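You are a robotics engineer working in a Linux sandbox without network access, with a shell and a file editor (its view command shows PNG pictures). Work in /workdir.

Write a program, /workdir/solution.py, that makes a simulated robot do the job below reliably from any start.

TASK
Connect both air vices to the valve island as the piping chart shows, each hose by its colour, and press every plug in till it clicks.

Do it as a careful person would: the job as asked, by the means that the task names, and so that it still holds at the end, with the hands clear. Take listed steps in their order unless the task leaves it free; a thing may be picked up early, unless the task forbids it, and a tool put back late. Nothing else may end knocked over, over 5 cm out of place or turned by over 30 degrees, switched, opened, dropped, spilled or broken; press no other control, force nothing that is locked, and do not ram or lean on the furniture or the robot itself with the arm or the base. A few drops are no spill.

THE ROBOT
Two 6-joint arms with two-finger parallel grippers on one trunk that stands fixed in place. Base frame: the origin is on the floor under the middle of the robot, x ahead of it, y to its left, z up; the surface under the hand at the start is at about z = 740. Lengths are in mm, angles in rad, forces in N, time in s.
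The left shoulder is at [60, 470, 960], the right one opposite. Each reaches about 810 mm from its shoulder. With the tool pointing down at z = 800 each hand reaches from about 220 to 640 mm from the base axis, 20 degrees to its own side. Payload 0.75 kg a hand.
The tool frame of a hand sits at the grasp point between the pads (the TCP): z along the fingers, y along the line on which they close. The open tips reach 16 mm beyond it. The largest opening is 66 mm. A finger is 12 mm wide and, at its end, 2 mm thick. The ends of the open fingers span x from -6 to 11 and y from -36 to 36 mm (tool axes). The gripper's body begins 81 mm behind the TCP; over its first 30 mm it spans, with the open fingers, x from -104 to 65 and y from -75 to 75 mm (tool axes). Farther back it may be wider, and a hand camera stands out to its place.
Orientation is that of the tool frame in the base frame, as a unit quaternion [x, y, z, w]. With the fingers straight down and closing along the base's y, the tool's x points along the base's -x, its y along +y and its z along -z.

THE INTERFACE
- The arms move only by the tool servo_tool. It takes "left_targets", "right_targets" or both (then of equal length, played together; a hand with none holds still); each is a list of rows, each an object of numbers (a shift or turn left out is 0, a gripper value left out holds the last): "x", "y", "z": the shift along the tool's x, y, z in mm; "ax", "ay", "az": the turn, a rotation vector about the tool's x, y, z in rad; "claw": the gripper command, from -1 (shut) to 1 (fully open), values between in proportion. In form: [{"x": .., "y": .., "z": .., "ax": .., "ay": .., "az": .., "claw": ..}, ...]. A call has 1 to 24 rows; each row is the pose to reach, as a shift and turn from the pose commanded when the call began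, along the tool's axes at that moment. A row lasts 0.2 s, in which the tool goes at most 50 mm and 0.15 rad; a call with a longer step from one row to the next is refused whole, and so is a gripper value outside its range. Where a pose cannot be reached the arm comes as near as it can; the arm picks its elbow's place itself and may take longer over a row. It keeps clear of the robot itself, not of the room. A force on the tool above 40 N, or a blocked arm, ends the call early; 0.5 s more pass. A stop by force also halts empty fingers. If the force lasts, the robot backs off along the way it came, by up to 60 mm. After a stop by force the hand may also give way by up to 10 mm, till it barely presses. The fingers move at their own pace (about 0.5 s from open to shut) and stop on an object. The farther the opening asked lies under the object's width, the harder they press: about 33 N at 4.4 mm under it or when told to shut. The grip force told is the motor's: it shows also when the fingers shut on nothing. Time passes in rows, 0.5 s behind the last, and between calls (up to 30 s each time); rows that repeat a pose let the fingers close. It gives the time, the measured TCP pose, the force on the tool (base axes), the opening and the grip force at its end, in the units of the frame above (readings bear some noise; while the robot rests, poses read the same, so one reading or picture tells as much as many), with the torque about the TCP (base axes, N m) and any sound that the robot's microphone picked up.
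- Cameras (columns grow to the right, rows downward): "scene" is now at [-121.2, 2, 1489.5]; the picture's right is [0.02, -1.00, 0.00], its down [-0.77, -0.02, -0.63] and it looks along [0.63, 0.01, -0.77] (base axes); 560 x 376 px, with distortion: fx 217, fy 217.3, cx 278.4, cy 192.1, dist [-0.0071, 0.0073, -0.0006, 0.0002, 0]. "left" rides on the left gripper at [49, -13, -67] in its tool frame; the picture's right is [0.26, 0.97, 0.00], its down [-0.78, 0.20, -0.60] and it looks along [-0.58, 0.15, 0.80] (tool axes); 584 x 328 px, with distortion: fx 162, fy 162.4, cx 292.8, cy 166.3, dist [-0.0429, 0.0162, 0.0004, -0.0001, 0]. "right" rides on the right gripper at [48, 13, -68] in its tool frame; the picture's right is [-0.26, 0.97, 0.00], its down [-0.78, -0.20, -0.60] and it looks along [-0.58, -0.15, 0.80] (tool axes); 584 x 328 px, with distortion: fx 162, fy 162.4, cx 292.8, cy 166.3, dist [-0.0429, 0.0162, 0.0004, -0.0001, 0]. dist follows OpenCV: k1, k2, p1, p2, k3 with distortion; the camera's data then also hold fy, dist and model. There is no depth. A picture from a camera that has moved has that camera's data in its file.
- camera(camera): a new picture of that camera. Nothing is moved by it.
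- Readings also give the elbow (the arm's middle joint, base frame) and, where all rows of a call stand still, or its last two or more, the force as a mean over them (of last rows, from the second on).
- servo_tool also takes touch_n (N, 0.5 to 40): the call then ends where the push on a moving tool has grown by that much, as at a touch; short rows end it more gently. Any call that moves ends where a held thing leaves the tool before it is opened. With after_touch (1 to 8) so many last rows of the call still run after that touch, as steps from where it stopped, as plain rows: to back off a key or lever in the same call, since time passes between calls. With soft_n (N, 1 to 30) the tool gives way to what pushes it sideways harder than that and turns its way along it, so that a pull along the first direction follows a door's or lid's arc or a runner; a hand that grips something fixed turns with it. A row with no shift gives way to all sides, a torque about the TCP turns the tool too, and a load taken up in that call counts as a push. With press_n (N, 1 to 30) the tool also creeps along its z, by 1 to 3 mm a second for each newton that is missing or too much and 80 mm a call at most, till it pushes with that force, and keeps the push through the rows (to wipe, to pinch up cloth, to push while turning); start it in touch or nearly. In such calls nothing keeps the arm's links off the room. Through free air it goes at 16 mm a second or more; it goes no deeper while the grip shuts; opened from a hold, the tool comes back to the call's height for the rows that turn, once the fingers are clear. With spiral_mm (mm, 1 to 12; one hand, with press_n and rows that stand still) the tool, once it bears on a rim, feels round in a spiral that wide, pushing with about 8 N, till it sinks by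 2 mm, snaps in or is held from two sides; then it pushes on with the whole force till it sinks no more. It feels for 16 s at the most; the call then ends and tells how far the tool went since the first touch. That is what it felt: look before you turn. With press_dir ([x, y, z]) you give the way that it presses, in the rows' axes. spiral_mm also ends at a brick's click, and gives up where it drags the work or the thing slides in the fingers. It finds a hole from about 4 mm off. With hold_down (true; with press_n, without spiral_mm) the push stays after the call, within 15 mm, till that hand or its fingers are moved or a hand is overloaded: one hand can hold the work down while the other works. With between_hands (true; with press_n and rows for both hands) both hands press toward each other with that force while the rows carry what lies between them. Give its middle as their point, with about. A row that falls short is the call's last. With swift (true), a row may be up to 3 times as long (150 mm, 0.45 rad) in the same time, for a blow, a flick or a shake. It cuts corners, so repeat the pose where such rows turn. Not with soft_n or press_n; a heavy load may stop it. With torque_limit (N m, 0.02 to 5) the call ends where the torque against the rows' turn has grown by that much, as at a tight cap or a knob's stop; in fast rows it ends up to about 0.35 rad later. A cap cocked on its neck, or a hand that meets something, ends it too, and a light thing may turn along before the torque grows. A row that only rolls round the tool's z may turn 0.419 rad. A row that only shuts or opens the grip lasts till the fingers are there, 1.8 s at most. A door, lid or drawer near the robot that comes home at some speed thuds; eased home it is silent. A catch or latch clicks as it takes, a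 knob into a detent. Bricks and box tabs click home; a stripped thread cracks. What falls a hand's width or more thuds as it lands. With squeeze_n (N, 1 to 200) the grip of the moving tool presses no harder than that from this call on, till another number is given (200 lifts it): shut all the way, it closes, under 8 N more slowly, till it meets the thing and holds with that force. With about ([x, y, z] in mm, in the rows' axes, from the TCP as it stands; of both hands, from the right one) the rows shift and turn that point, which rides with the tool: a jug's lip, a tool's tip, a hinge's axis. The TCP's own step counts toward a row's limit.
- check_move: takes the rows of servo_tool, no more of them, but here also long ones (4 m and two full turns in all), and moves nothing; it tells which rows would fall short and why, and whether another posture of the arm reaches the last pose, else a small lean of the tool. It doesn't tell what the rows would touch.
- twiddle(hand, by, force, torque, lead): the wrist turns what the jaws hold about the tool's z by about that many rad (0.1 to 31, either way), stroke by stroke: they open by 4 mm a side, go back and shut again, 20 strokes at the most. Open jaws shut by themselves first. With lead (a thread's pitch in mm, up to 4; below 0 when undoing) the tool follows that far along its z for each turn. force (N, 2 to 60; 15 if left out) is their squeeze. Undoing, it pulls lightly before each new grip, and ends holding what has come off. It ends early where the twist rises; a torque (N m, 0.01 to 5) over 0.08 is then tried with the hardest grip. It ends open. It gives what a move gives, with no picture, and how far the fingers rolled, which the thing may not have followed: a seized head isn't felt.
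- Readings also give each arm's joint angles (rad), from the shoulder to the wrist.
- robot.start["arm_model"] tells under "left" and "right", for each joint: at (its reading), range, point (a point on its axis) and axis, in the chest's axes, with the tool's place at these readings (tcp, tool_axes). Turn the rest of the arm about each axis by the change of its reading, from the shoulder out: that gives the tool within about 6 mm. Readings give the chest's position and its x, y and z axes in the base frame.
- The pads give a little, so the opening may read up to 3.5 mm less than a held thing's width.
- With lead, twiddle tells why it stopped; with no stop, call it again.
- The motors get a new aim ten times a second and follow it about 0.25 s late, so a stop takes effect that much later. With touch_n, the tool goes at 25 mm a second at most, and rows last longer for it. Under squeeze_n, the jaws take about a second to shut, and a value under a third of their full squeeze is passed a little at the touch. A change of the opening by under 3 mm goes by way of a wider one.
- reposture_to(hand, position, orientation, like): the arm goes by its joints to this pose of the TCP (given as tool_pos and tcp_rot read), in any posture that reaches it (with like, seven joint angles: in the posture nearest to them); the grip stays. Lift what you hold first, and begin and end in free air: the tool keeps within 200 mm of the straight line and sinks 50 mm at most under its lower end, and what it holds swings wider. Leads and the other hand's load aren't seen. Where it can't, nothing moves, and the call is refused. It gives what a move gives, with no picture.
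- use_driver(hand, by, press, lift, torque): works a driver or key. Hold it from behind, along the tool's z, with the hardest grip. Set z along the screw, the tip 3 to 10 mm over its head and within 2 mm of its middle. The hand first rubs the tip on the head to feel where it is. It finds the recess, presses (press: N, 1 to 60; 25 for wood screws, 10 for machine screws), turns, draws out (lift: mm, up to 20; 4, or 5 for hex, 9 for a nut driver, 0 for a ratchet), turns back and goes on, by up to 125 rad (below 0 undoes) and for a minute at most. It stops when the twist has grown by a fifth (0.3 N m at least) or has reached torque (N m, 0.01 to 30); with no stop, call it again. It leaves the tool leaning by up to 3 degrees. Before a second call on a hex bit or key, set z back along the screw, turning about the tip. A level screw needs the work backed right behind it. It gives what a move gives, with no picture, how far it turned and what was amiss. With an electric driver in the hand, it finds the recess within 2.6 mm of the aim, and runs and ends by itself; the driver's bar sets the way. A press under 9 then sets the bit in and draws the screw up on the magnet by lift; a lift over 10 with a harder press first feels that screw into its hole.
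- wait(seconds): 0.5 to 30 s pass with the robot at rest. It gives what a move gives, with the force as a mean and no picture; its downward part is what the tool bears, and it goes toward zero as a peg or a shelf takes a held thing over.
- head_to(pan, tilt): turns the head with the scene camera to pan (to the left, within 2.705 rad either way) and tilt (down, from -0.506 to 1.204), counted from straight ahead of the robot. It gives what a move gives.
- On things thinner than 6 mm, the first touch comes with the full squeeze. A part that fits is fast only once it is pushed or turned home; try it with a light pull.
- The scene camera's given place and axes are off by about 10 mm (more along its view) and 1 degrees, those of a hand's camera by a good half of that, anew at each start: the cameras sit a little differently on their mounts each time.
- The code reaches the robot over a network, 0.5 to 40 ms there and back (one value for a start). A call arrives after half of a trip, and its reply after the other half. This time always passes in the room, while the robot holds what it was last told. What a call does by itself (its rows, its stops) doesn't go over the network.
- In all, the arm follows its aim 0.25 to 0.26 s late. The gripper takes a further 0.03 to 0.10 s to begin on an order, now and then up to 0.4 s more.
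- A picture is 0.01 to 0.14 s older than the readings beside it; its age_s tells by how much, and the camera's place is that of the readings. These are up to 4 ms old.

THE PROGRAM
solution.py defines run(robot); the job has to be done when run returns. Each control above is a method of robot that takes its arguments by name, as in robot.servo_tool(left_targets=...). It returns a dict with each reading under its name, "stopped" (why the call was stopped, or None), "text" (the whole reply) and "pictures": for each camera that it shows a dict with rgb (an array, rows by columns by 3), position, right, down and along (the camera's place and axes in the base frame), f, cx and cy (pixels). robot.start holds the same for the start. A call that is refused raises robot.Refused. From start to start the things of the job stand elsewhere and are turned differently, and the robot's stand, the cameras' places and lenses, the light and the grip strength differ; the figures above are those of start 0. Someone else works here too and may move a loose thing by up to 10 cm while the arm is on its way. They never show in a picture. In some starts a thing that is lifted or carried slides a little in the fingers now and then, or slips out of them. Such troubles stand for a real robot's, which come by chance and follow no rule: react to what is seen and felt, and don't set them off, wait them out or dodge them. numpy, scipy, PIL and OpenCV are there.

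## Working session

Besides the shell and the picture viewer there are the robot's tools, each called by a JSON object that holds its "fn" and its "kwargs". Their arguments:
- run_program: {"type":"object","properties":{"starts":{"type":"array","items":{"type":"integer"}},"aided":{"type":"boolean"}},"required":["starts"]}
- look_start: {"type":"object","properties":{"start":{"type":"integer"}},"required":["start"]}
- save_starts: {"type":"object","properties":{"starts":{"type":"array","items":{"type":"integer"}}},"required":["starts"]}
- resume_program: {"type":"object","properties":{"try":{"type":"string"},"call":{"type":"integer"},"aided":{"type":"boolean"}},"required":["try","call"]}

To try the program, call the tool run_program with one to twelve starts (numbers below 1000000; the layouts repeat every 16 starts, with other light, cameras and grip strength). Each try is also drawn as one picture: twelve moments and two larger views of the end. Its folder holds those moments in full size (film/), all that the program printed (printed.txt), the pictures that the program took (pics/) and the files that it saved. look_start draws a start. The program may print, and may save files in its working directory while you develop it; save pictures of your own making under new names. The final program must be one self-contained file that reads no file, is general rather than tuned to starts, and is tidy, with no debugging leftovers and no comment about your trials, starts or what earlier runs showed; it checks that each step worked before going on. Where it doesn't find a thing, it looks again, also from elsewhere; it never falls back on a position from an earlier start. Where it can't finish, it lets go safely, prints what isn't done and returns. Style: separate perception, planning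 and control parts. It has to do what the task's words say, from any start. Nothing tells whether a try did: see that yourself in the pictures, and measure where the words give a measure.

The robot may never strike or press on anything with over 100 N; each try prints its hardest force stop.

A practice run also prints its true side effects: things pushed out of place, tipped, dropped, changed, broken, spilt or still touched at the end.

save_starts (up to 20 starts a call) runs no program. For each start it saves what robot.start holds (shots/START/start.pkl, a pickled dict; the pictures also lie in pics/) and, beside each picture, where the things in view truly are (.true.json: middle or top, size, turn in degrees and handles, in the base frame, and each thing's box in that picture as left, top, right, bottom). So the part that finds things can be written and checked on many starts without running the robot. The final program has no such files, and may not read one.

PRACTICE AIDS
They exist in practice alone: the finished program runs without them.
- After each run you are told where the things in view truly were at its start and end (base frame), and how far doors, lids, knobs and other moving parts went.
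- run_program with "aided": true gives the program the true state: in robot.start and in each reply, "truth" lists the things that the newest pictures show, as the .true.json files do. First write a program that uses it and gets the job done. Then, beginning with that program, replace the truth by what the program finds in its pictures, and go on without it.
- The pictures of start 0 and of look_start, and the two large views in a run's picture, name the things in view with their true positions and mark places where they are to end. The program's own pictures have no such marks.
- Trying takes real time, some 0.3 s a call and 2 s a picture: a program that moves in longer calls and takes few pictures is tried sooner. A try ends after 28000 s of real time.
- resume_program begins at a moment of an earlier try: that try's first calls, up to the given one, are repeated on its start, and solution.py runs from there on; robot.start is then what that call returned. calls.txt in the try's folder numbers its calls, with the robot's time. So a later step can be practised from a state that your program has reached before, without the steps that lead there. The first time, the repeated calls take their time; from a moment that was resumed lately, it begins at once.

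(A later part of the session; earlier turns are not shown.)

{"fn": "resume_program", "kwargs": {"try": "009_start2", "call": 33, "aided": true}}

```text
start 2: the program ran to its end; ended at 64 s after 19 calls; force stops 0; side effects: hose yellow a is still touched; picture: runs/010_start2/film.png
truly, at the start (base frame, mm): blue air hose middle [246.0, -37.0, 744.0]; blue hose plug middle [261.0, 175.0, 748.0], turned -152.0 degrees; blue hose plug middle [230.0, -250.0, 748.0], turned -130.0 degrees; yellow air hose middle [332.0, -3.0, 744.0]; yellow hose plug middle [321.0, 210.0, 748.0], turned 167.0 degrees; yellow hose plug middle [321.0, -214.0, 748.0], turned 42.0 degrees; blue air hose middle [334.0, 68.0, 748.0]; blue hose plug middle [350.0, 278.0, 748.0], turned 1.0 degrees; blue hose plug middle [272.0, -135.0, 749.0], turned 160.0 degrees; yellow air hose middle [401.0, 32.0, 744.0]; yellow hose plug middle [408.0, 245.0, 748.0], turned -151.0 degrees; yellow hose plug middle [395.0, -181.0, 748.0], turned -150.0 degrees; piping chart middle [714.0, -28.0, 873.0], turned -86.0 degrees
truly, at the end (base frame, mm): blue air hose middle [246.0, -37.0, 744.0]; blue hose plug middle [261.0, 175.0, 748.0], turned -152.0 degrees; blue hose plug middle [230.0, -250.0, 748.0], turned -130.0 degrees; yellow air hose middle [332.0, -3.0, 744.0]; yellow hose plug middle [321.0, 210.0, 748.0], turned 167.0 degrees; yellow hose plug middle [321.0, -214.0, 748.0], turned 42.0 degrees; blue air hose middle [334.0, 68.0, 748.0]; blue hose plug middle [350.0, 278.0, 748.0], turned 1.0 degrees; blue hose plug middle [272.0, -135.0, 749.0], turned 160.0 degrees; yellow air hose middle [519.0, 220.0, 872.0]; yellow hose plug middle [510.0, 345.0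, 835.0], turned -32.0 degrees; yellow hose plug middle [439.0, 112.0, 756.0], turned -127.0 degrees; piping chart middle [714.0, -28.0, 873.0], turned -86.0 degrees
start [508.7 355.1 858.8] z [ 0.627 -0.528 -0.573] e [0. 0. 0. 0. 0. 0.] JtF [-0.3 -2.3 -2.4  0.4  0.3 -0. ] F [3.0, -0.4, 4.8] w 16.8 ['taken']
spiral [506.1 353.2 847.4] z [ 0.643 -0.538 -0.545] e [0. 0. 0. 0. 0. 0.] JtF [-0.3 -0.5  0.5  0.  -0.2  0. ] F [-2.4, 0.7, 2.3] w 16.8 ['the left tool went since the first touch: [-3.2, -1.0, -6.9]', 'stopped in row 4 (left hand): it sank and bears again, or is held from two sides; the commanded pose is now the measured one']
   plug [511. 345. 840.] axis [ 0.    0.04 -1.  ] tilt 3 tip [511. 346. 817.]
push 4 [506.1 353.2 847.3] z [ 0.642 -0.539 -0.545] e [ 0.02  0.67  0.31  0.14 -0.26 -0.18] JtF [ 0.8 -2.4  0.1 -0.1  0.9  0. ] F [-5.4, -0.7, 6.7] w 16.8 []
   plug [511. 344. 840.] axis [ 0.  0. -1.] tilt 3 tip [511. 344. 817.]
push 8 [506.2 353.3 846.9] z [ 0.642 -0.539 -0.545] e [ 0.04  1.3   0.62  0.12 -0.54 -0.31] JtF [ 0.3 -4.2 -2.4  0.3  1.6 -0. ] F [-1.1, -0.3, 9.5] w 16.8 []
   plug [511. 345. 840.] axis [ 0.    0.04 -1.  ] tilt 3 tip [511. 346. 817.]
push 12 [506.2 353.2 845.6] z [ 0.643 -0.537 -0.546] e [-0.05  1.8   0.89 -0.27 -0.72 -0.36] JtF [ 0.3 -5.6 -4.4  0.7  2.2  0. ] F [2.3, -1.1, 11.3] w 16.8 []
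   plug [511. 345. 839.] axis [ 0.    0.04 -1.  ] tilt 3 tip [511. 346. 816.]
push 16 [506.1 353.3 841.8] z [ 0.642 -0.534 -0.549] e [-0.11  1.91  1.19 -0.96 -0.98  0.14] JtF [ 0.1 -6.5 -7.4  1.2  2.5 -0. ] F [10.6, -2.4, 11.1] w 16.8 ['heard: snap']
   plug [510. 345. 835.] axis [-0.04  0.04 -1.  ] tilt 3 tip [509. 346. 812.]
push 20 [505.6 353.6 841.2] z [ 0.642 -0.532 -0.552] e [-0.14  2.64  1.38 -1.03 -1.06  0.05] JtF [ 0.6 -8.3 -7.2  1.2  3.4  0.1] F [5.8, -2.6, 16.0] w 16.8 []
   plug [510. 345. 835.] axis [ 0.  0. -1.] tilt 1 tip [510. 345. 812.]
push 24 [505.5 353.7 840.9] z [ 0.644 -0.532 -0.55 ] e [-0.13  3.24  1.58 -1.42 -1.46  0.46] JtF [ -0.4 -11.9 -11.5   2.    3.8   0. ] F [13.2, -2.4, 23.3] w 16.8 []
   plug [510. 345. 835.] axis [ 0.  0. -1.] tilt 0 tip [510. 345. 812.]
push 28 [505.7 354.2 840.6] z [ 0.646 -0.529 -0.55 ] e [-0.16  3.92  1.77 -1.92 -1.66  0.32] JtF [  0.8 -12.6 -10.5   1.8   4.8   0.2] F [8.0, -4.2, 25.4] w 16.8 []
   plug [510. 345. 835.] axis [ 0.  0. -1.] tilt 0 tip [510. 345. 812.]
push 32 [505.6 354.3 840.3] z [ 0.646 -0.529 -0.55 ] e [-0.14  4.57  2.03 -1.97 -1.95  0.23] JtF [  0.3 -15.3 -11.9   1.8   5.5  -0. ] F [7.0, -1.8, 31.8] w 16.8 []
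   plug [510. 345. 835.] axis [ 0.04 -0.04 -1.  ] tilt 0 tip [511. 344. 812.]
```

```bash
cd /workdir; ls; ls dev runs shots; wc -l dev/*.py; cat dev/lib0.py dev/kin0.py dev/cam0.py
```

```text
dev
pics
runs
shots
solution.py
start0
v
dev:
aid.py
ba.py
bot3.py
bot4.py
cal0.py
cam0.py
e1.py
e2.py
e3.py
e4.py
e5.py
e6.py
e7.py
fit1.py
fit2.py
kin0.py
lib0.py
mont.py
sfm.py
t1.py
t2.py
t3.py
t4.py
t5.py
t6.py
t7.py
t8.py

runs:
002_start1
003_start2
004_start2
004_start5
005_start2
006_start2
007_start2
008_start2
009_start2
010_start2

shots:
0
1
10
11
12
13
14
15
2
3
4
5
6
7
8
9
    7 dev/aid.py
   65 dev/ba.py
   29 dev/bot3.py
   31 dev/bot4.py
    6 dev/cal0.py
   22 dev/cam0.py
   24 dev/e1.py
   25 dev/e2.py
   19 dev/e3.py
   19 dev/e4.py
    8 dev/e5.py
   31 dev/e6.py
   11 dev/e7.py
   33 dev/fit1.py
   30 dev/fit2.py
   58 dev/kin0.py
   62 dev/lib0.py
   18 dev/mont.py
   39 dev/sfm.py
   17 dev/t1.py
   11 dev/t2.py
   22 dev/t3.py
   16 dev/t4.py
    8 dev/t5.py
   49 dev/t6.py
   11 dev/t7.py
   31 dev/t8.py
  702 total
import numpy as np, cv2, pickle
from scipy.spatial.transform import Rotation as Rot

def unit(v):
    v=np.asarray(v,float); return v/np.linalg.norm(v)
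def frame(z,x):
    z=unit(z); x=np.asarray(x,float); x=unit(x-z*(x@z)); return np.column_stack([x,np.cross(z,x),z])
def rv(v): return Rot.from_rotvec(v).as_matrix()
def logR(R): return Rot.from_matrix(R).as_rotvec()
D=np.radians
def pitched(pitch,yaw=0):
    # tool z is `pitch` from vertical towards heading yaw; camera below
    return rv([0,0,D(yaw)])@rv([0,-D(pitch),0])@np.diag([-1.,1,-1])

class Bot:
    def __init__(s,robot):
        s.r=robot; s.last=robot.start; s.log=[]
    def pose(s,h):
        return np.array(s.last[h+'_tool_pos']),Rot.from_quat(s.last[h+'_tcp_rot']).as_matrix()
    def upd(s,res):
        if 'left_tool_pos' in res or 'right_tool_pos' in res:
            s.last={**s.last,**res}
        return res
    def show(s,h,tag=''):
        l=s.last
        print(tag,h,'t',l['t'],'pos',l[h+'_tool_pos'],'q',l[h+'_tcp_rot'],'F',l[h+'_ft_force'],'M',l[h+'_moment'],'w',l[h+'_width'],l[h+'_grasp_force'],'J',l[h+'_joint angles'],'stop',l['stopped'])
    def rows(s,h,p,R,n,claw=None):
        p0,R0=s.pose(h)
        dp=R0.T@(np.asarray(p,float)-p0); dr=logR(R0.T@R)
        out=[]
        for i in range(1,n+1):
            f=i/n
            row=dict(zip(['x','y','z','ax','ay','az'],map(float,np.r_[dp*f,dr*f])))
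            if claw is not None: row['claw']=claw
            out.append(row)
        return out
    def move(s,goals,step=30,astep=0.12,claw=None,hold=0,**kw):
        for it in range(4):
            n=1
            for h,(p,R) in goals.items():
                p0,R0=s.pose(h)
                n=max(n,int(np.ceil(np.linalg.norm(p-p0)/step)),int(np.ceil(np.linalg.norm(logR(R0.T@R))/astep)))
            args={}
            for h,(p,R) in goals.items():
                rows=s.rows(h,p,R,n,claw)
                rows=(rows+[rows[-1]]*hold)[:24]
                args[h+'_targets']=rows
            res=s.upd(s.r.servo_tool(**args,**kw))
            if n<=24 or res['stopped']: break
        return res
    def rel(s,h,dp=(0,0,0),dr=(0,0,0),**kw):
        p,R=s.pose(h)
        return s.move({h:(p+np.array(dp,float),rv(dr)@R)},**kw)
    def claw(s,h,c,**kw):
        return s.upd(s.r.servo_tool(**{h+'_targets':[{'claw':c}]*2},**kw))
    def pic(s,cam,name):
        res=s.upd(s.r.camera(camera=cam))
        d=dict(res['pictures'][cam]); d['reading']={k:v for k,v in s.last.items() if k not in('pictures','text')}
        d['truth']=res.get('truth')
        pickle.dump(d,open(name+'.pkl','wb'))
        cv2.imwrite(name+'.png',d['rgb'][:,:,::-1])
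        return d
SIDE={'left':1.,'right':-1.}
LO=np.array([-3.05,-1.81,0.035,-3.05,-1.83,-3.05]); HI=np.array([3.05,1.22,3.106,3.05,2.199,3.05])
def Rz(a): c,s=np.cos(a),np.sin(a); return np.array([[c,-s,0],[s,c,0],[0,0,1]])
def Ry(a): c,s=np.cos(a),np.sin(a); return np.array([[c,0,s],[0,1,0],[-s,0,c]])
def chain(h,q):
    s=SIDE[h]; p=np.array([60,470*s,960.]); pts=[];axs=[]
    R=Rz(-s*q[0]); pts.append(p); axs.append(-s*R[:,2])
    R=R@Ry(q[1]); pts.append(p); axs.append(R[:,1]); p=p+R@[59.55,0,300]
    R=R@Ry(q[2]); pts.append(p); axs.append(R[:,1]); p=p+R@[0,0,300.]
    R=R@Rz(-s*q[3]); pts.append(p); axs.append(-s*R[:,2])
    R=R@Ry(q[4]); pts.append(p); axs.append(R[:,1])
    R=R@Rz(-s*q[5]); pts.append(p); axs.append(-s*R[:,2]); p=p+R@[0,0,199.7]
    return p,R,np.array(pts),np.array(axs)
def fk(h,q): return chain(h,q)[:2]
def jac(h,q):
    p,R,pts,axs=chain(h,q); return np.vstack([np.cross(axs,p-pts).T,axs.T])
def ik(h,p,R):
    s=SIDE[h]; w=p-199.7*R[:,2]-[60,470*s,960.]
    q1=-s*np.arctan2(w[1],w[0]); r=np.hypot(w[0],w[1]); d=np.linalg.norm(w); L1=np.hypot(59.55,300); L2=300.
    if d>L1+L2-3 or d<120: return []
    a=np.arctan2(r,w[2])-np.arccos((L1*L1+d*d-L2*L2)/(2*L1*d)); e=np.pi-np.arccos((L1*L1+L2*L2-d*d)/(2*L1*L2))
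    o=np.arctan2(59.55,300); q2=a-o; q3=e+o
    M=(Rz(-s*q1)@Ry(q2+q3)).T@R
    out=[]
    for sg in (1,-1):
        q5=sg*np.arccos(np.clip(M[2,2],-1,1)); q4=-s*np.arctan2(sg*M[1,2],sg*M[0,2]); q6=-s*np.arctan2(sg*M[2,1],-sg*M[2,0])
        q=np.array([q1,q2,q3,q4,q5,q6])
        if np.all(q>LO) and np.all(q<HI): out.append(q)
    return out
def joints(l,h): return np.delete(np.array(l[h+'_joint angles']),2)
class Bot2(Bot):
    def __init__(s,robot):
        Bot.__init__(s,robot); s.cmd={h:s.pose(h) for h in SIDE}; s.hist=[]
    def send(s,h,poses,claw=None,**kw):
        for k in range(0,len(poses),24):
            p0,R0=s.cmd[h]; rows=[]
            for p,R in poses[k:k+24]:
                row=dict(zip(['x','y','z','ax','ay','az'],map(float,np.r_[R0.T@(p-p0),logR(R0.T@R)])))
                if claw is not None: row['claw']=claw
                rows.append(row)
            res=s.upd(s.r.servo_tool(**{h+'_targets':rows},**kw))
            s.cmd[h]=poses[k:k+24][-1]
            s.hist.append((h,s.cmd[h],{k:v for k,v in s.last.items() if k not in('pictures',)}))
            if res['stopped']:
                print('STOP',res['stopped']); s.cmd[h]=s.pose(h); break
        return res
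    def jmove(s,h,q,hold=1,**kw):
        qm=joints(s.last,h); q0=min(ik(h,*s.cmd[h]) or [qm],key=lambda a:np.abs(a-qm).sum())
        fine=[fk(h,q0+(q-q0)*f) for f in np.linspace(0,1,21)]
        n=max(max(np.linalg.norm(a[0]-b[0])/35,np.linalg.norm(logR(a[1].T@b[1]))/0.13) for a,b in zip(fine,fine[1:]))*20
        n=int(np.ceil(n))+1
        poses=[fk(h,q0+(q-q0)*f) for f in np.linspace(0,1,n+1)[1:]]
        return s.send(h,poses+[poses[-1]]*hold,**kw)
    def lmove(s,h,p,R,step=30,hold=1,**kw):
        p0,R0=s.cmd[h]; w=logR(R@R0.T); p=np.array(p,float)
        n=int(np.ceil(max(np.linalg.norm(p-p0)/step,np.linalg.norm(w)/0.12,1)))
        poses=[(p0+(p-p0)*f,rv(w*f)@R0) for f in np.linspace(0,1,n+1)[1:]]
        return s.send(h,poses+[poses[-1]]*hold,**kw)
class Cam:
    def __init__(s,d):
        s.rgb=d['rgb']; s.p=np.array(d['position'],float)
        s.R=np.column_stack([d['right'],d['down'],d['along']])
        s.K=np.array([[d['f'],0,d['cx']],[0,d.get('fy',d['f']),d['cy']],[0,0,1.]]); s.dist=np.array(d.get('dist',[0]*5),float)
    def proj(s,P):
        P=np.atleast_2d(np.asarray(P,float)); c=(P-s.p)@s.R
        return cv2.projectPoints(c.reshape(-1,1,3),np.zeros(3),np.zeros(3),s.K,s.dist)[0].reshape(-1,2)
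    def ray(s,uv):
        uv=np.atleast_2d(np.asarray(uv,float))
        n=cv2.undistortPointsIter(uv.reshape(-1,1,2),s.K,s.dist,None,None,(3,30,1e-8)).reshape(-1,2)
        r=np.c_[n,np.ones(len(n))]@s.R.T
        return r/np.linalg.norm(r,axis=1,keepdims=True)
    def onz(s,uv,z):
        r=s.ray(uv); return s.p+r*((z-s.p[2])/r[:,2:3])
def tri(obs):
    A=np.zeros((3,3)); b=np.zeros(3)
    for c,uv in obs:
        r=c.ray(uv)[0]; M=np.eye(3)-np.outer(r,r); A+=M; b+=M@c.p
    P=np.linalg.solve(A,b)
    return P,[np.round(c.proj(P)[0]-uv,1) for c,uv in obs]
def load(f): return Cam(pickle.load(open(f,'rb')))
```

```bash
cd /workdir; cat dev/cal0.py dev/bot3.py dev/bot4.py dev/aid.py; ls -t dev/e*.py | head -3; cat $(ls -t dev/e*.py | head -1); cat dev/mont.py
```

```text
CAL={(2, 'left'): [1.006, 1.66, -2.112, -4.439, 3.227, -2.25, -7.401, -5.728, 5.119, -0.402, 0.07, 0.082], (2, 'right'): [1.185, -0.017, 0.442, -2.432, -1.383, -2.665, -0.888, 3.792, -0.727, -0.562, -0.149, -0.099], (5, 'left'): [0.372, 0.664, -0.574, -2.063, 0.346, -0.714, -0.727, -5.728, 2.014, -0.293, -0.809, 0.059], (5, 'right'): [-1.341, -1.272, 1.638, 4.315, -2.377, 1.741, 3.597, 8.497, -0.896, -0.071, -0.392, 0.031]}
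def truecam(d,h,x):
    r=d['reading']; x=np.array(x); p0,R0=np.array(r[h+'_tool_pos']),Rot.from_quat(r[h+'_tcp_rot']).as_matrix()
    q=min(ik(h,p0,R0) or [joints(r,h)],key=lambda a:np.abs(a-joints(r,h)).sum())
    c=Cam(d); p,R=fk(h,q+D(x[:6])); c.p=p+R@(R0.T@(c.p-p0)+x[6:9]); c.R=R@rv(D(x[9:12]))@R0.T@c.R; c.tp=p; c.tR=R
    return c
class Bot3(Bot2):
    def __init__(s,robot,st):
        Bot2.__init__(s,robot); s.off={h:D(np.array(CAL[st,h][:6])) for h in SIDE}; s.st=st
    def q(s,h):
        qm=joints(s.last,h); return min(ik(h,*s.pose(h)) or [qm],key=lambda a:np.abs(a-qm).sum())
    def true(s,h): return fk(h,s.q(h)+s.off[h])
    def qfor(s,h,p,R,near=None):
        near=s.q(h) if near is None else near
        return min(ik(h,np.array(p,float),R),key=lambda a:np.abs(a-near).sum())-s.off[h]
    def tj(s,h,p,R,**kw): return s.jmove(h,s.qfor(h,p,R),**kw)
    def tl(s,h,p,R,**kw): return s.lmove(h,*fk(h,s.qfor(h,p,R)),**kw)
    def fine(s,h,p,R,n=4,tol=1.0):
        for i in range(n):
            pt,Rt=s.true(h); e=np.array(p)-pt
            print('   fine err',e.round(1),np.degrees(logR(R@Rt.T)).round(1))
            if np.linalg.norm(e)<tol: break
            s.lmove(h,s.cmd[h][0]+e*0.8,rv(logR(R@Rt.T)*0.8)@s.cmd[h][1])
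    def st_(s,h,tag):
        l=s.last; p,R=s.true(h)
        print(tag,h,'t',l['t'],'true',p.round(1),'z',R[:,2].round(3),'F',l[h+'_ft_force'],'M',l[h+'_moment'],'w',l[h+'_width'],l[h+'_grasp_force'],'stop',l['stopped'])
    def extra(s):
        return [x for x in s.last['text'].split('\n') if not x.startswith(('left_','right_','chest','head','t:','left j','right j'))]
def graspR(d,a):
    d=unit(d); z=d*np.sin(D(a))+np.array([0,0,-1])*np.cos(D(a)); return frame(z,d)
def lookat(h,c,target,up=(0,0,1)):
    # tool pose that puts the camera at c looking (tool z) so that the target is a bit above the fingertips
    v=unit(np.array(target,float)-c); u=unit(np.array([-0.2,0.14*SIDE[h],0.97]))
    A=frame(u,[1,0,0]); B=frame(v,-np.array(up,float)); R=B@A.T
    return np.array(c)-R@[48,-13*SIDE[h],-68],R
PLAY=D(np.array([0.25,1.25,0.7,0.4,0.45,0.45]))
COMP=D(np.array([0.15,0.32,0.25,0.8,0.55,0.8]))
class Bot4(Bot3):
    def qc(s,h):
        qm=s.q(h); return min(ik(h,*s.cmd[h]) or [qm],key=lambda a:np.abs(a-qm).sum())
    def sync(s,h,q):
        p,R=fk(h,q); s.upd(s.r.reposture_to(hand=h,position=p.tolist(),orientation=Rot.from_matrix(R).as_quat().tolist(),like=np.insert(q,2,0).tolist())); s.cmd[h]=(p,R)
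        print('sync e',np.degrees(q-s.q(h)).round(2))
    def qsend(s,h,qs,**kw):
        poses=[]; prev=s.qc(h)
        for q in qs:
            a,b=fk(h,prev),fk(h,q); n=int(max(np.linalg.norm(a[0]-b[0])/40,np.linalg.norm(logR(a[1].T@b[1]))/0.13))+1
            poses+=[fk(h,prev+(q-prev)*(k+1)/n) for k in range(n)]; prev=q
        return s.send(h,poses,**kw)
    def descent(s,h,q,d=(0,0,-1)):
        J=jac(h,q); J=J*np.array([1,1,1,300,300,300])[:,None]
        return J.T@np.linalg.solve(J@J.T+25*np.eye(6),np.r_[d,0,0,0])
    def hop(s,h,p,R,n=3,tol=0.7,d=(0,0,-1),**kw):
        goal=s.qfor(h,p,R); sg=np.where(s.descent(h,goal,d)>=-1e-5,1.,-1.)
        if not hasattr(s,'bias'): s.bias={}
        key=(h,tuple(sg)); bias=s.bias.get(key,sg*PLAY*0.7)
        for i in range(n):
            q=goal+bias
            s.qsend(h,[q-sg*PLAY*2.2,q-sg*PLAY*2.2,q-sg*PLAY*1.2,q-sg*PLAY*0.5,q-sg*PLAY*0.2,q,q],**kw)
            bias=q-s.q(h); pt,Rt=s.true(h); e=np.array(p)-pt
            print('   hop err',e.round(1),np.degrees(logR(R@Rt.T)).round(1),'e',np.degrees(bias).round(2))
            s.bias[key]=bias
            if np.linalg.norm(e)<tol: break
    def logq(s,h,tag):
        q=s.q(h); J=jac(h,q); J[:3]/=1000; l=s.last; p,R=s.true(h)
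        print(tag,p.round(1),'z',R[:,2].round(3),'e',np.degrees(s.qc(h)-q).round(2),'JtF',(J.T@np.r_[l[h+'_ft_force'],l[h+'_moment']]).round(1),'F',l[h+'_ft_force'],'w',l[h+'_width'],[x for x in s.extra() if 'stops so far' not in x])
def plugtruth(b,h,name,near):
    d=b.pic(h,name); T=d['truth']
    pl=min([t for t in T if 'plug' in t['name']],key=lambda t:np.linalg.norm(np.array(t['centre'])-near))
    c=np.array(pl['centre']); ends=[np.array(e) for t in T if 'air hose' in t['name'] for e in t['corners']]
    e=min(ends,key=lambda e:abs(np.linalg.norm(e-c)-23)+0.01*np.linalg.norm(e-c)); ax=unit(c-e)
    print('   plug',c,'axis',ax.round(2),'tilt',pl['tilt'],'tip',(c+23*ax).round(1))
    return c,ax
dev/e7.py
dev/e6.py
dev/e5.py
np.set_printoptions(suppress=True,linewidth=250)
def run(robot):
    b=Bot4(robot,2); h='left'
    R=b.true(h)[1]; pd=(R.T@[0,0,-1.]).tolist(); b.logq(h,'start')
    res=b.upd(robot.servo_tool(left_targets=[{'claw':-1}]*4,press_n=6,press_dir=pd,spiral_mm=4)); b.cmd[h]=b.pose(h); b.logq(h,'spiral')
    plugtruth(b,h,'d0',b.true(h)[0])
    q0=b.qc(h); J=jac(h,b.q(h))[:3]/1000; dn=b.descent(h,q0)
    for F in (4,8,12,16,20,24,28,32):
        b.qsend(h,[q0+COMP*(J.T@[0,0,-F])+dn*F/6]*3,claw=-1); b.logq(h,f'push {F}'); plugtruth(b,h,f'f{F:02d}',b.true(h)[0])
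        if b.last['stopped'] or 'click' in b.last['text']: break
    b.pic('right','g0')
import sys,cv2,numpy as np
# mont.py out cols scale files...
out,cols,sc=sys.argv[1],int(sys.argv[2]),float(sys.argv[3])
ims=[]
for f in sys.argv[4:]:
    crop=None
    if '@' in f:
        f,c=f.split('@'); crop=list(map(int,c.split(',')))
    im=cv2.imread(f)
    if crop: im=im[crop[1]:crop[3],crop[0]:crop[2]]
    im=cv2.resize(im,None,fx=sc,fy=sc,interpolation=cv2.INTER_CUBIC if sc>=1 else cv2.INTER_AREA)
    cv2.putText(im,f.split('/')[-1][:-4],(3,12),0,0.4,(0,255,0),1)
    ims.append(im)
H=max(i.shape[0] for i in ims); W=max(i.shape[1] for i in ims)
rows=(len(ims)+cols-1)//cols
g=np.zeros((rows*H,cols*W,3),np.uint8)
for k,i in enumerate(ims): g[k//cols*H:k//cols*H+i.shape[0],k%cols*W:k%cols*W+i.shape[1]]=i
cv2.imwrite(out,g)
```

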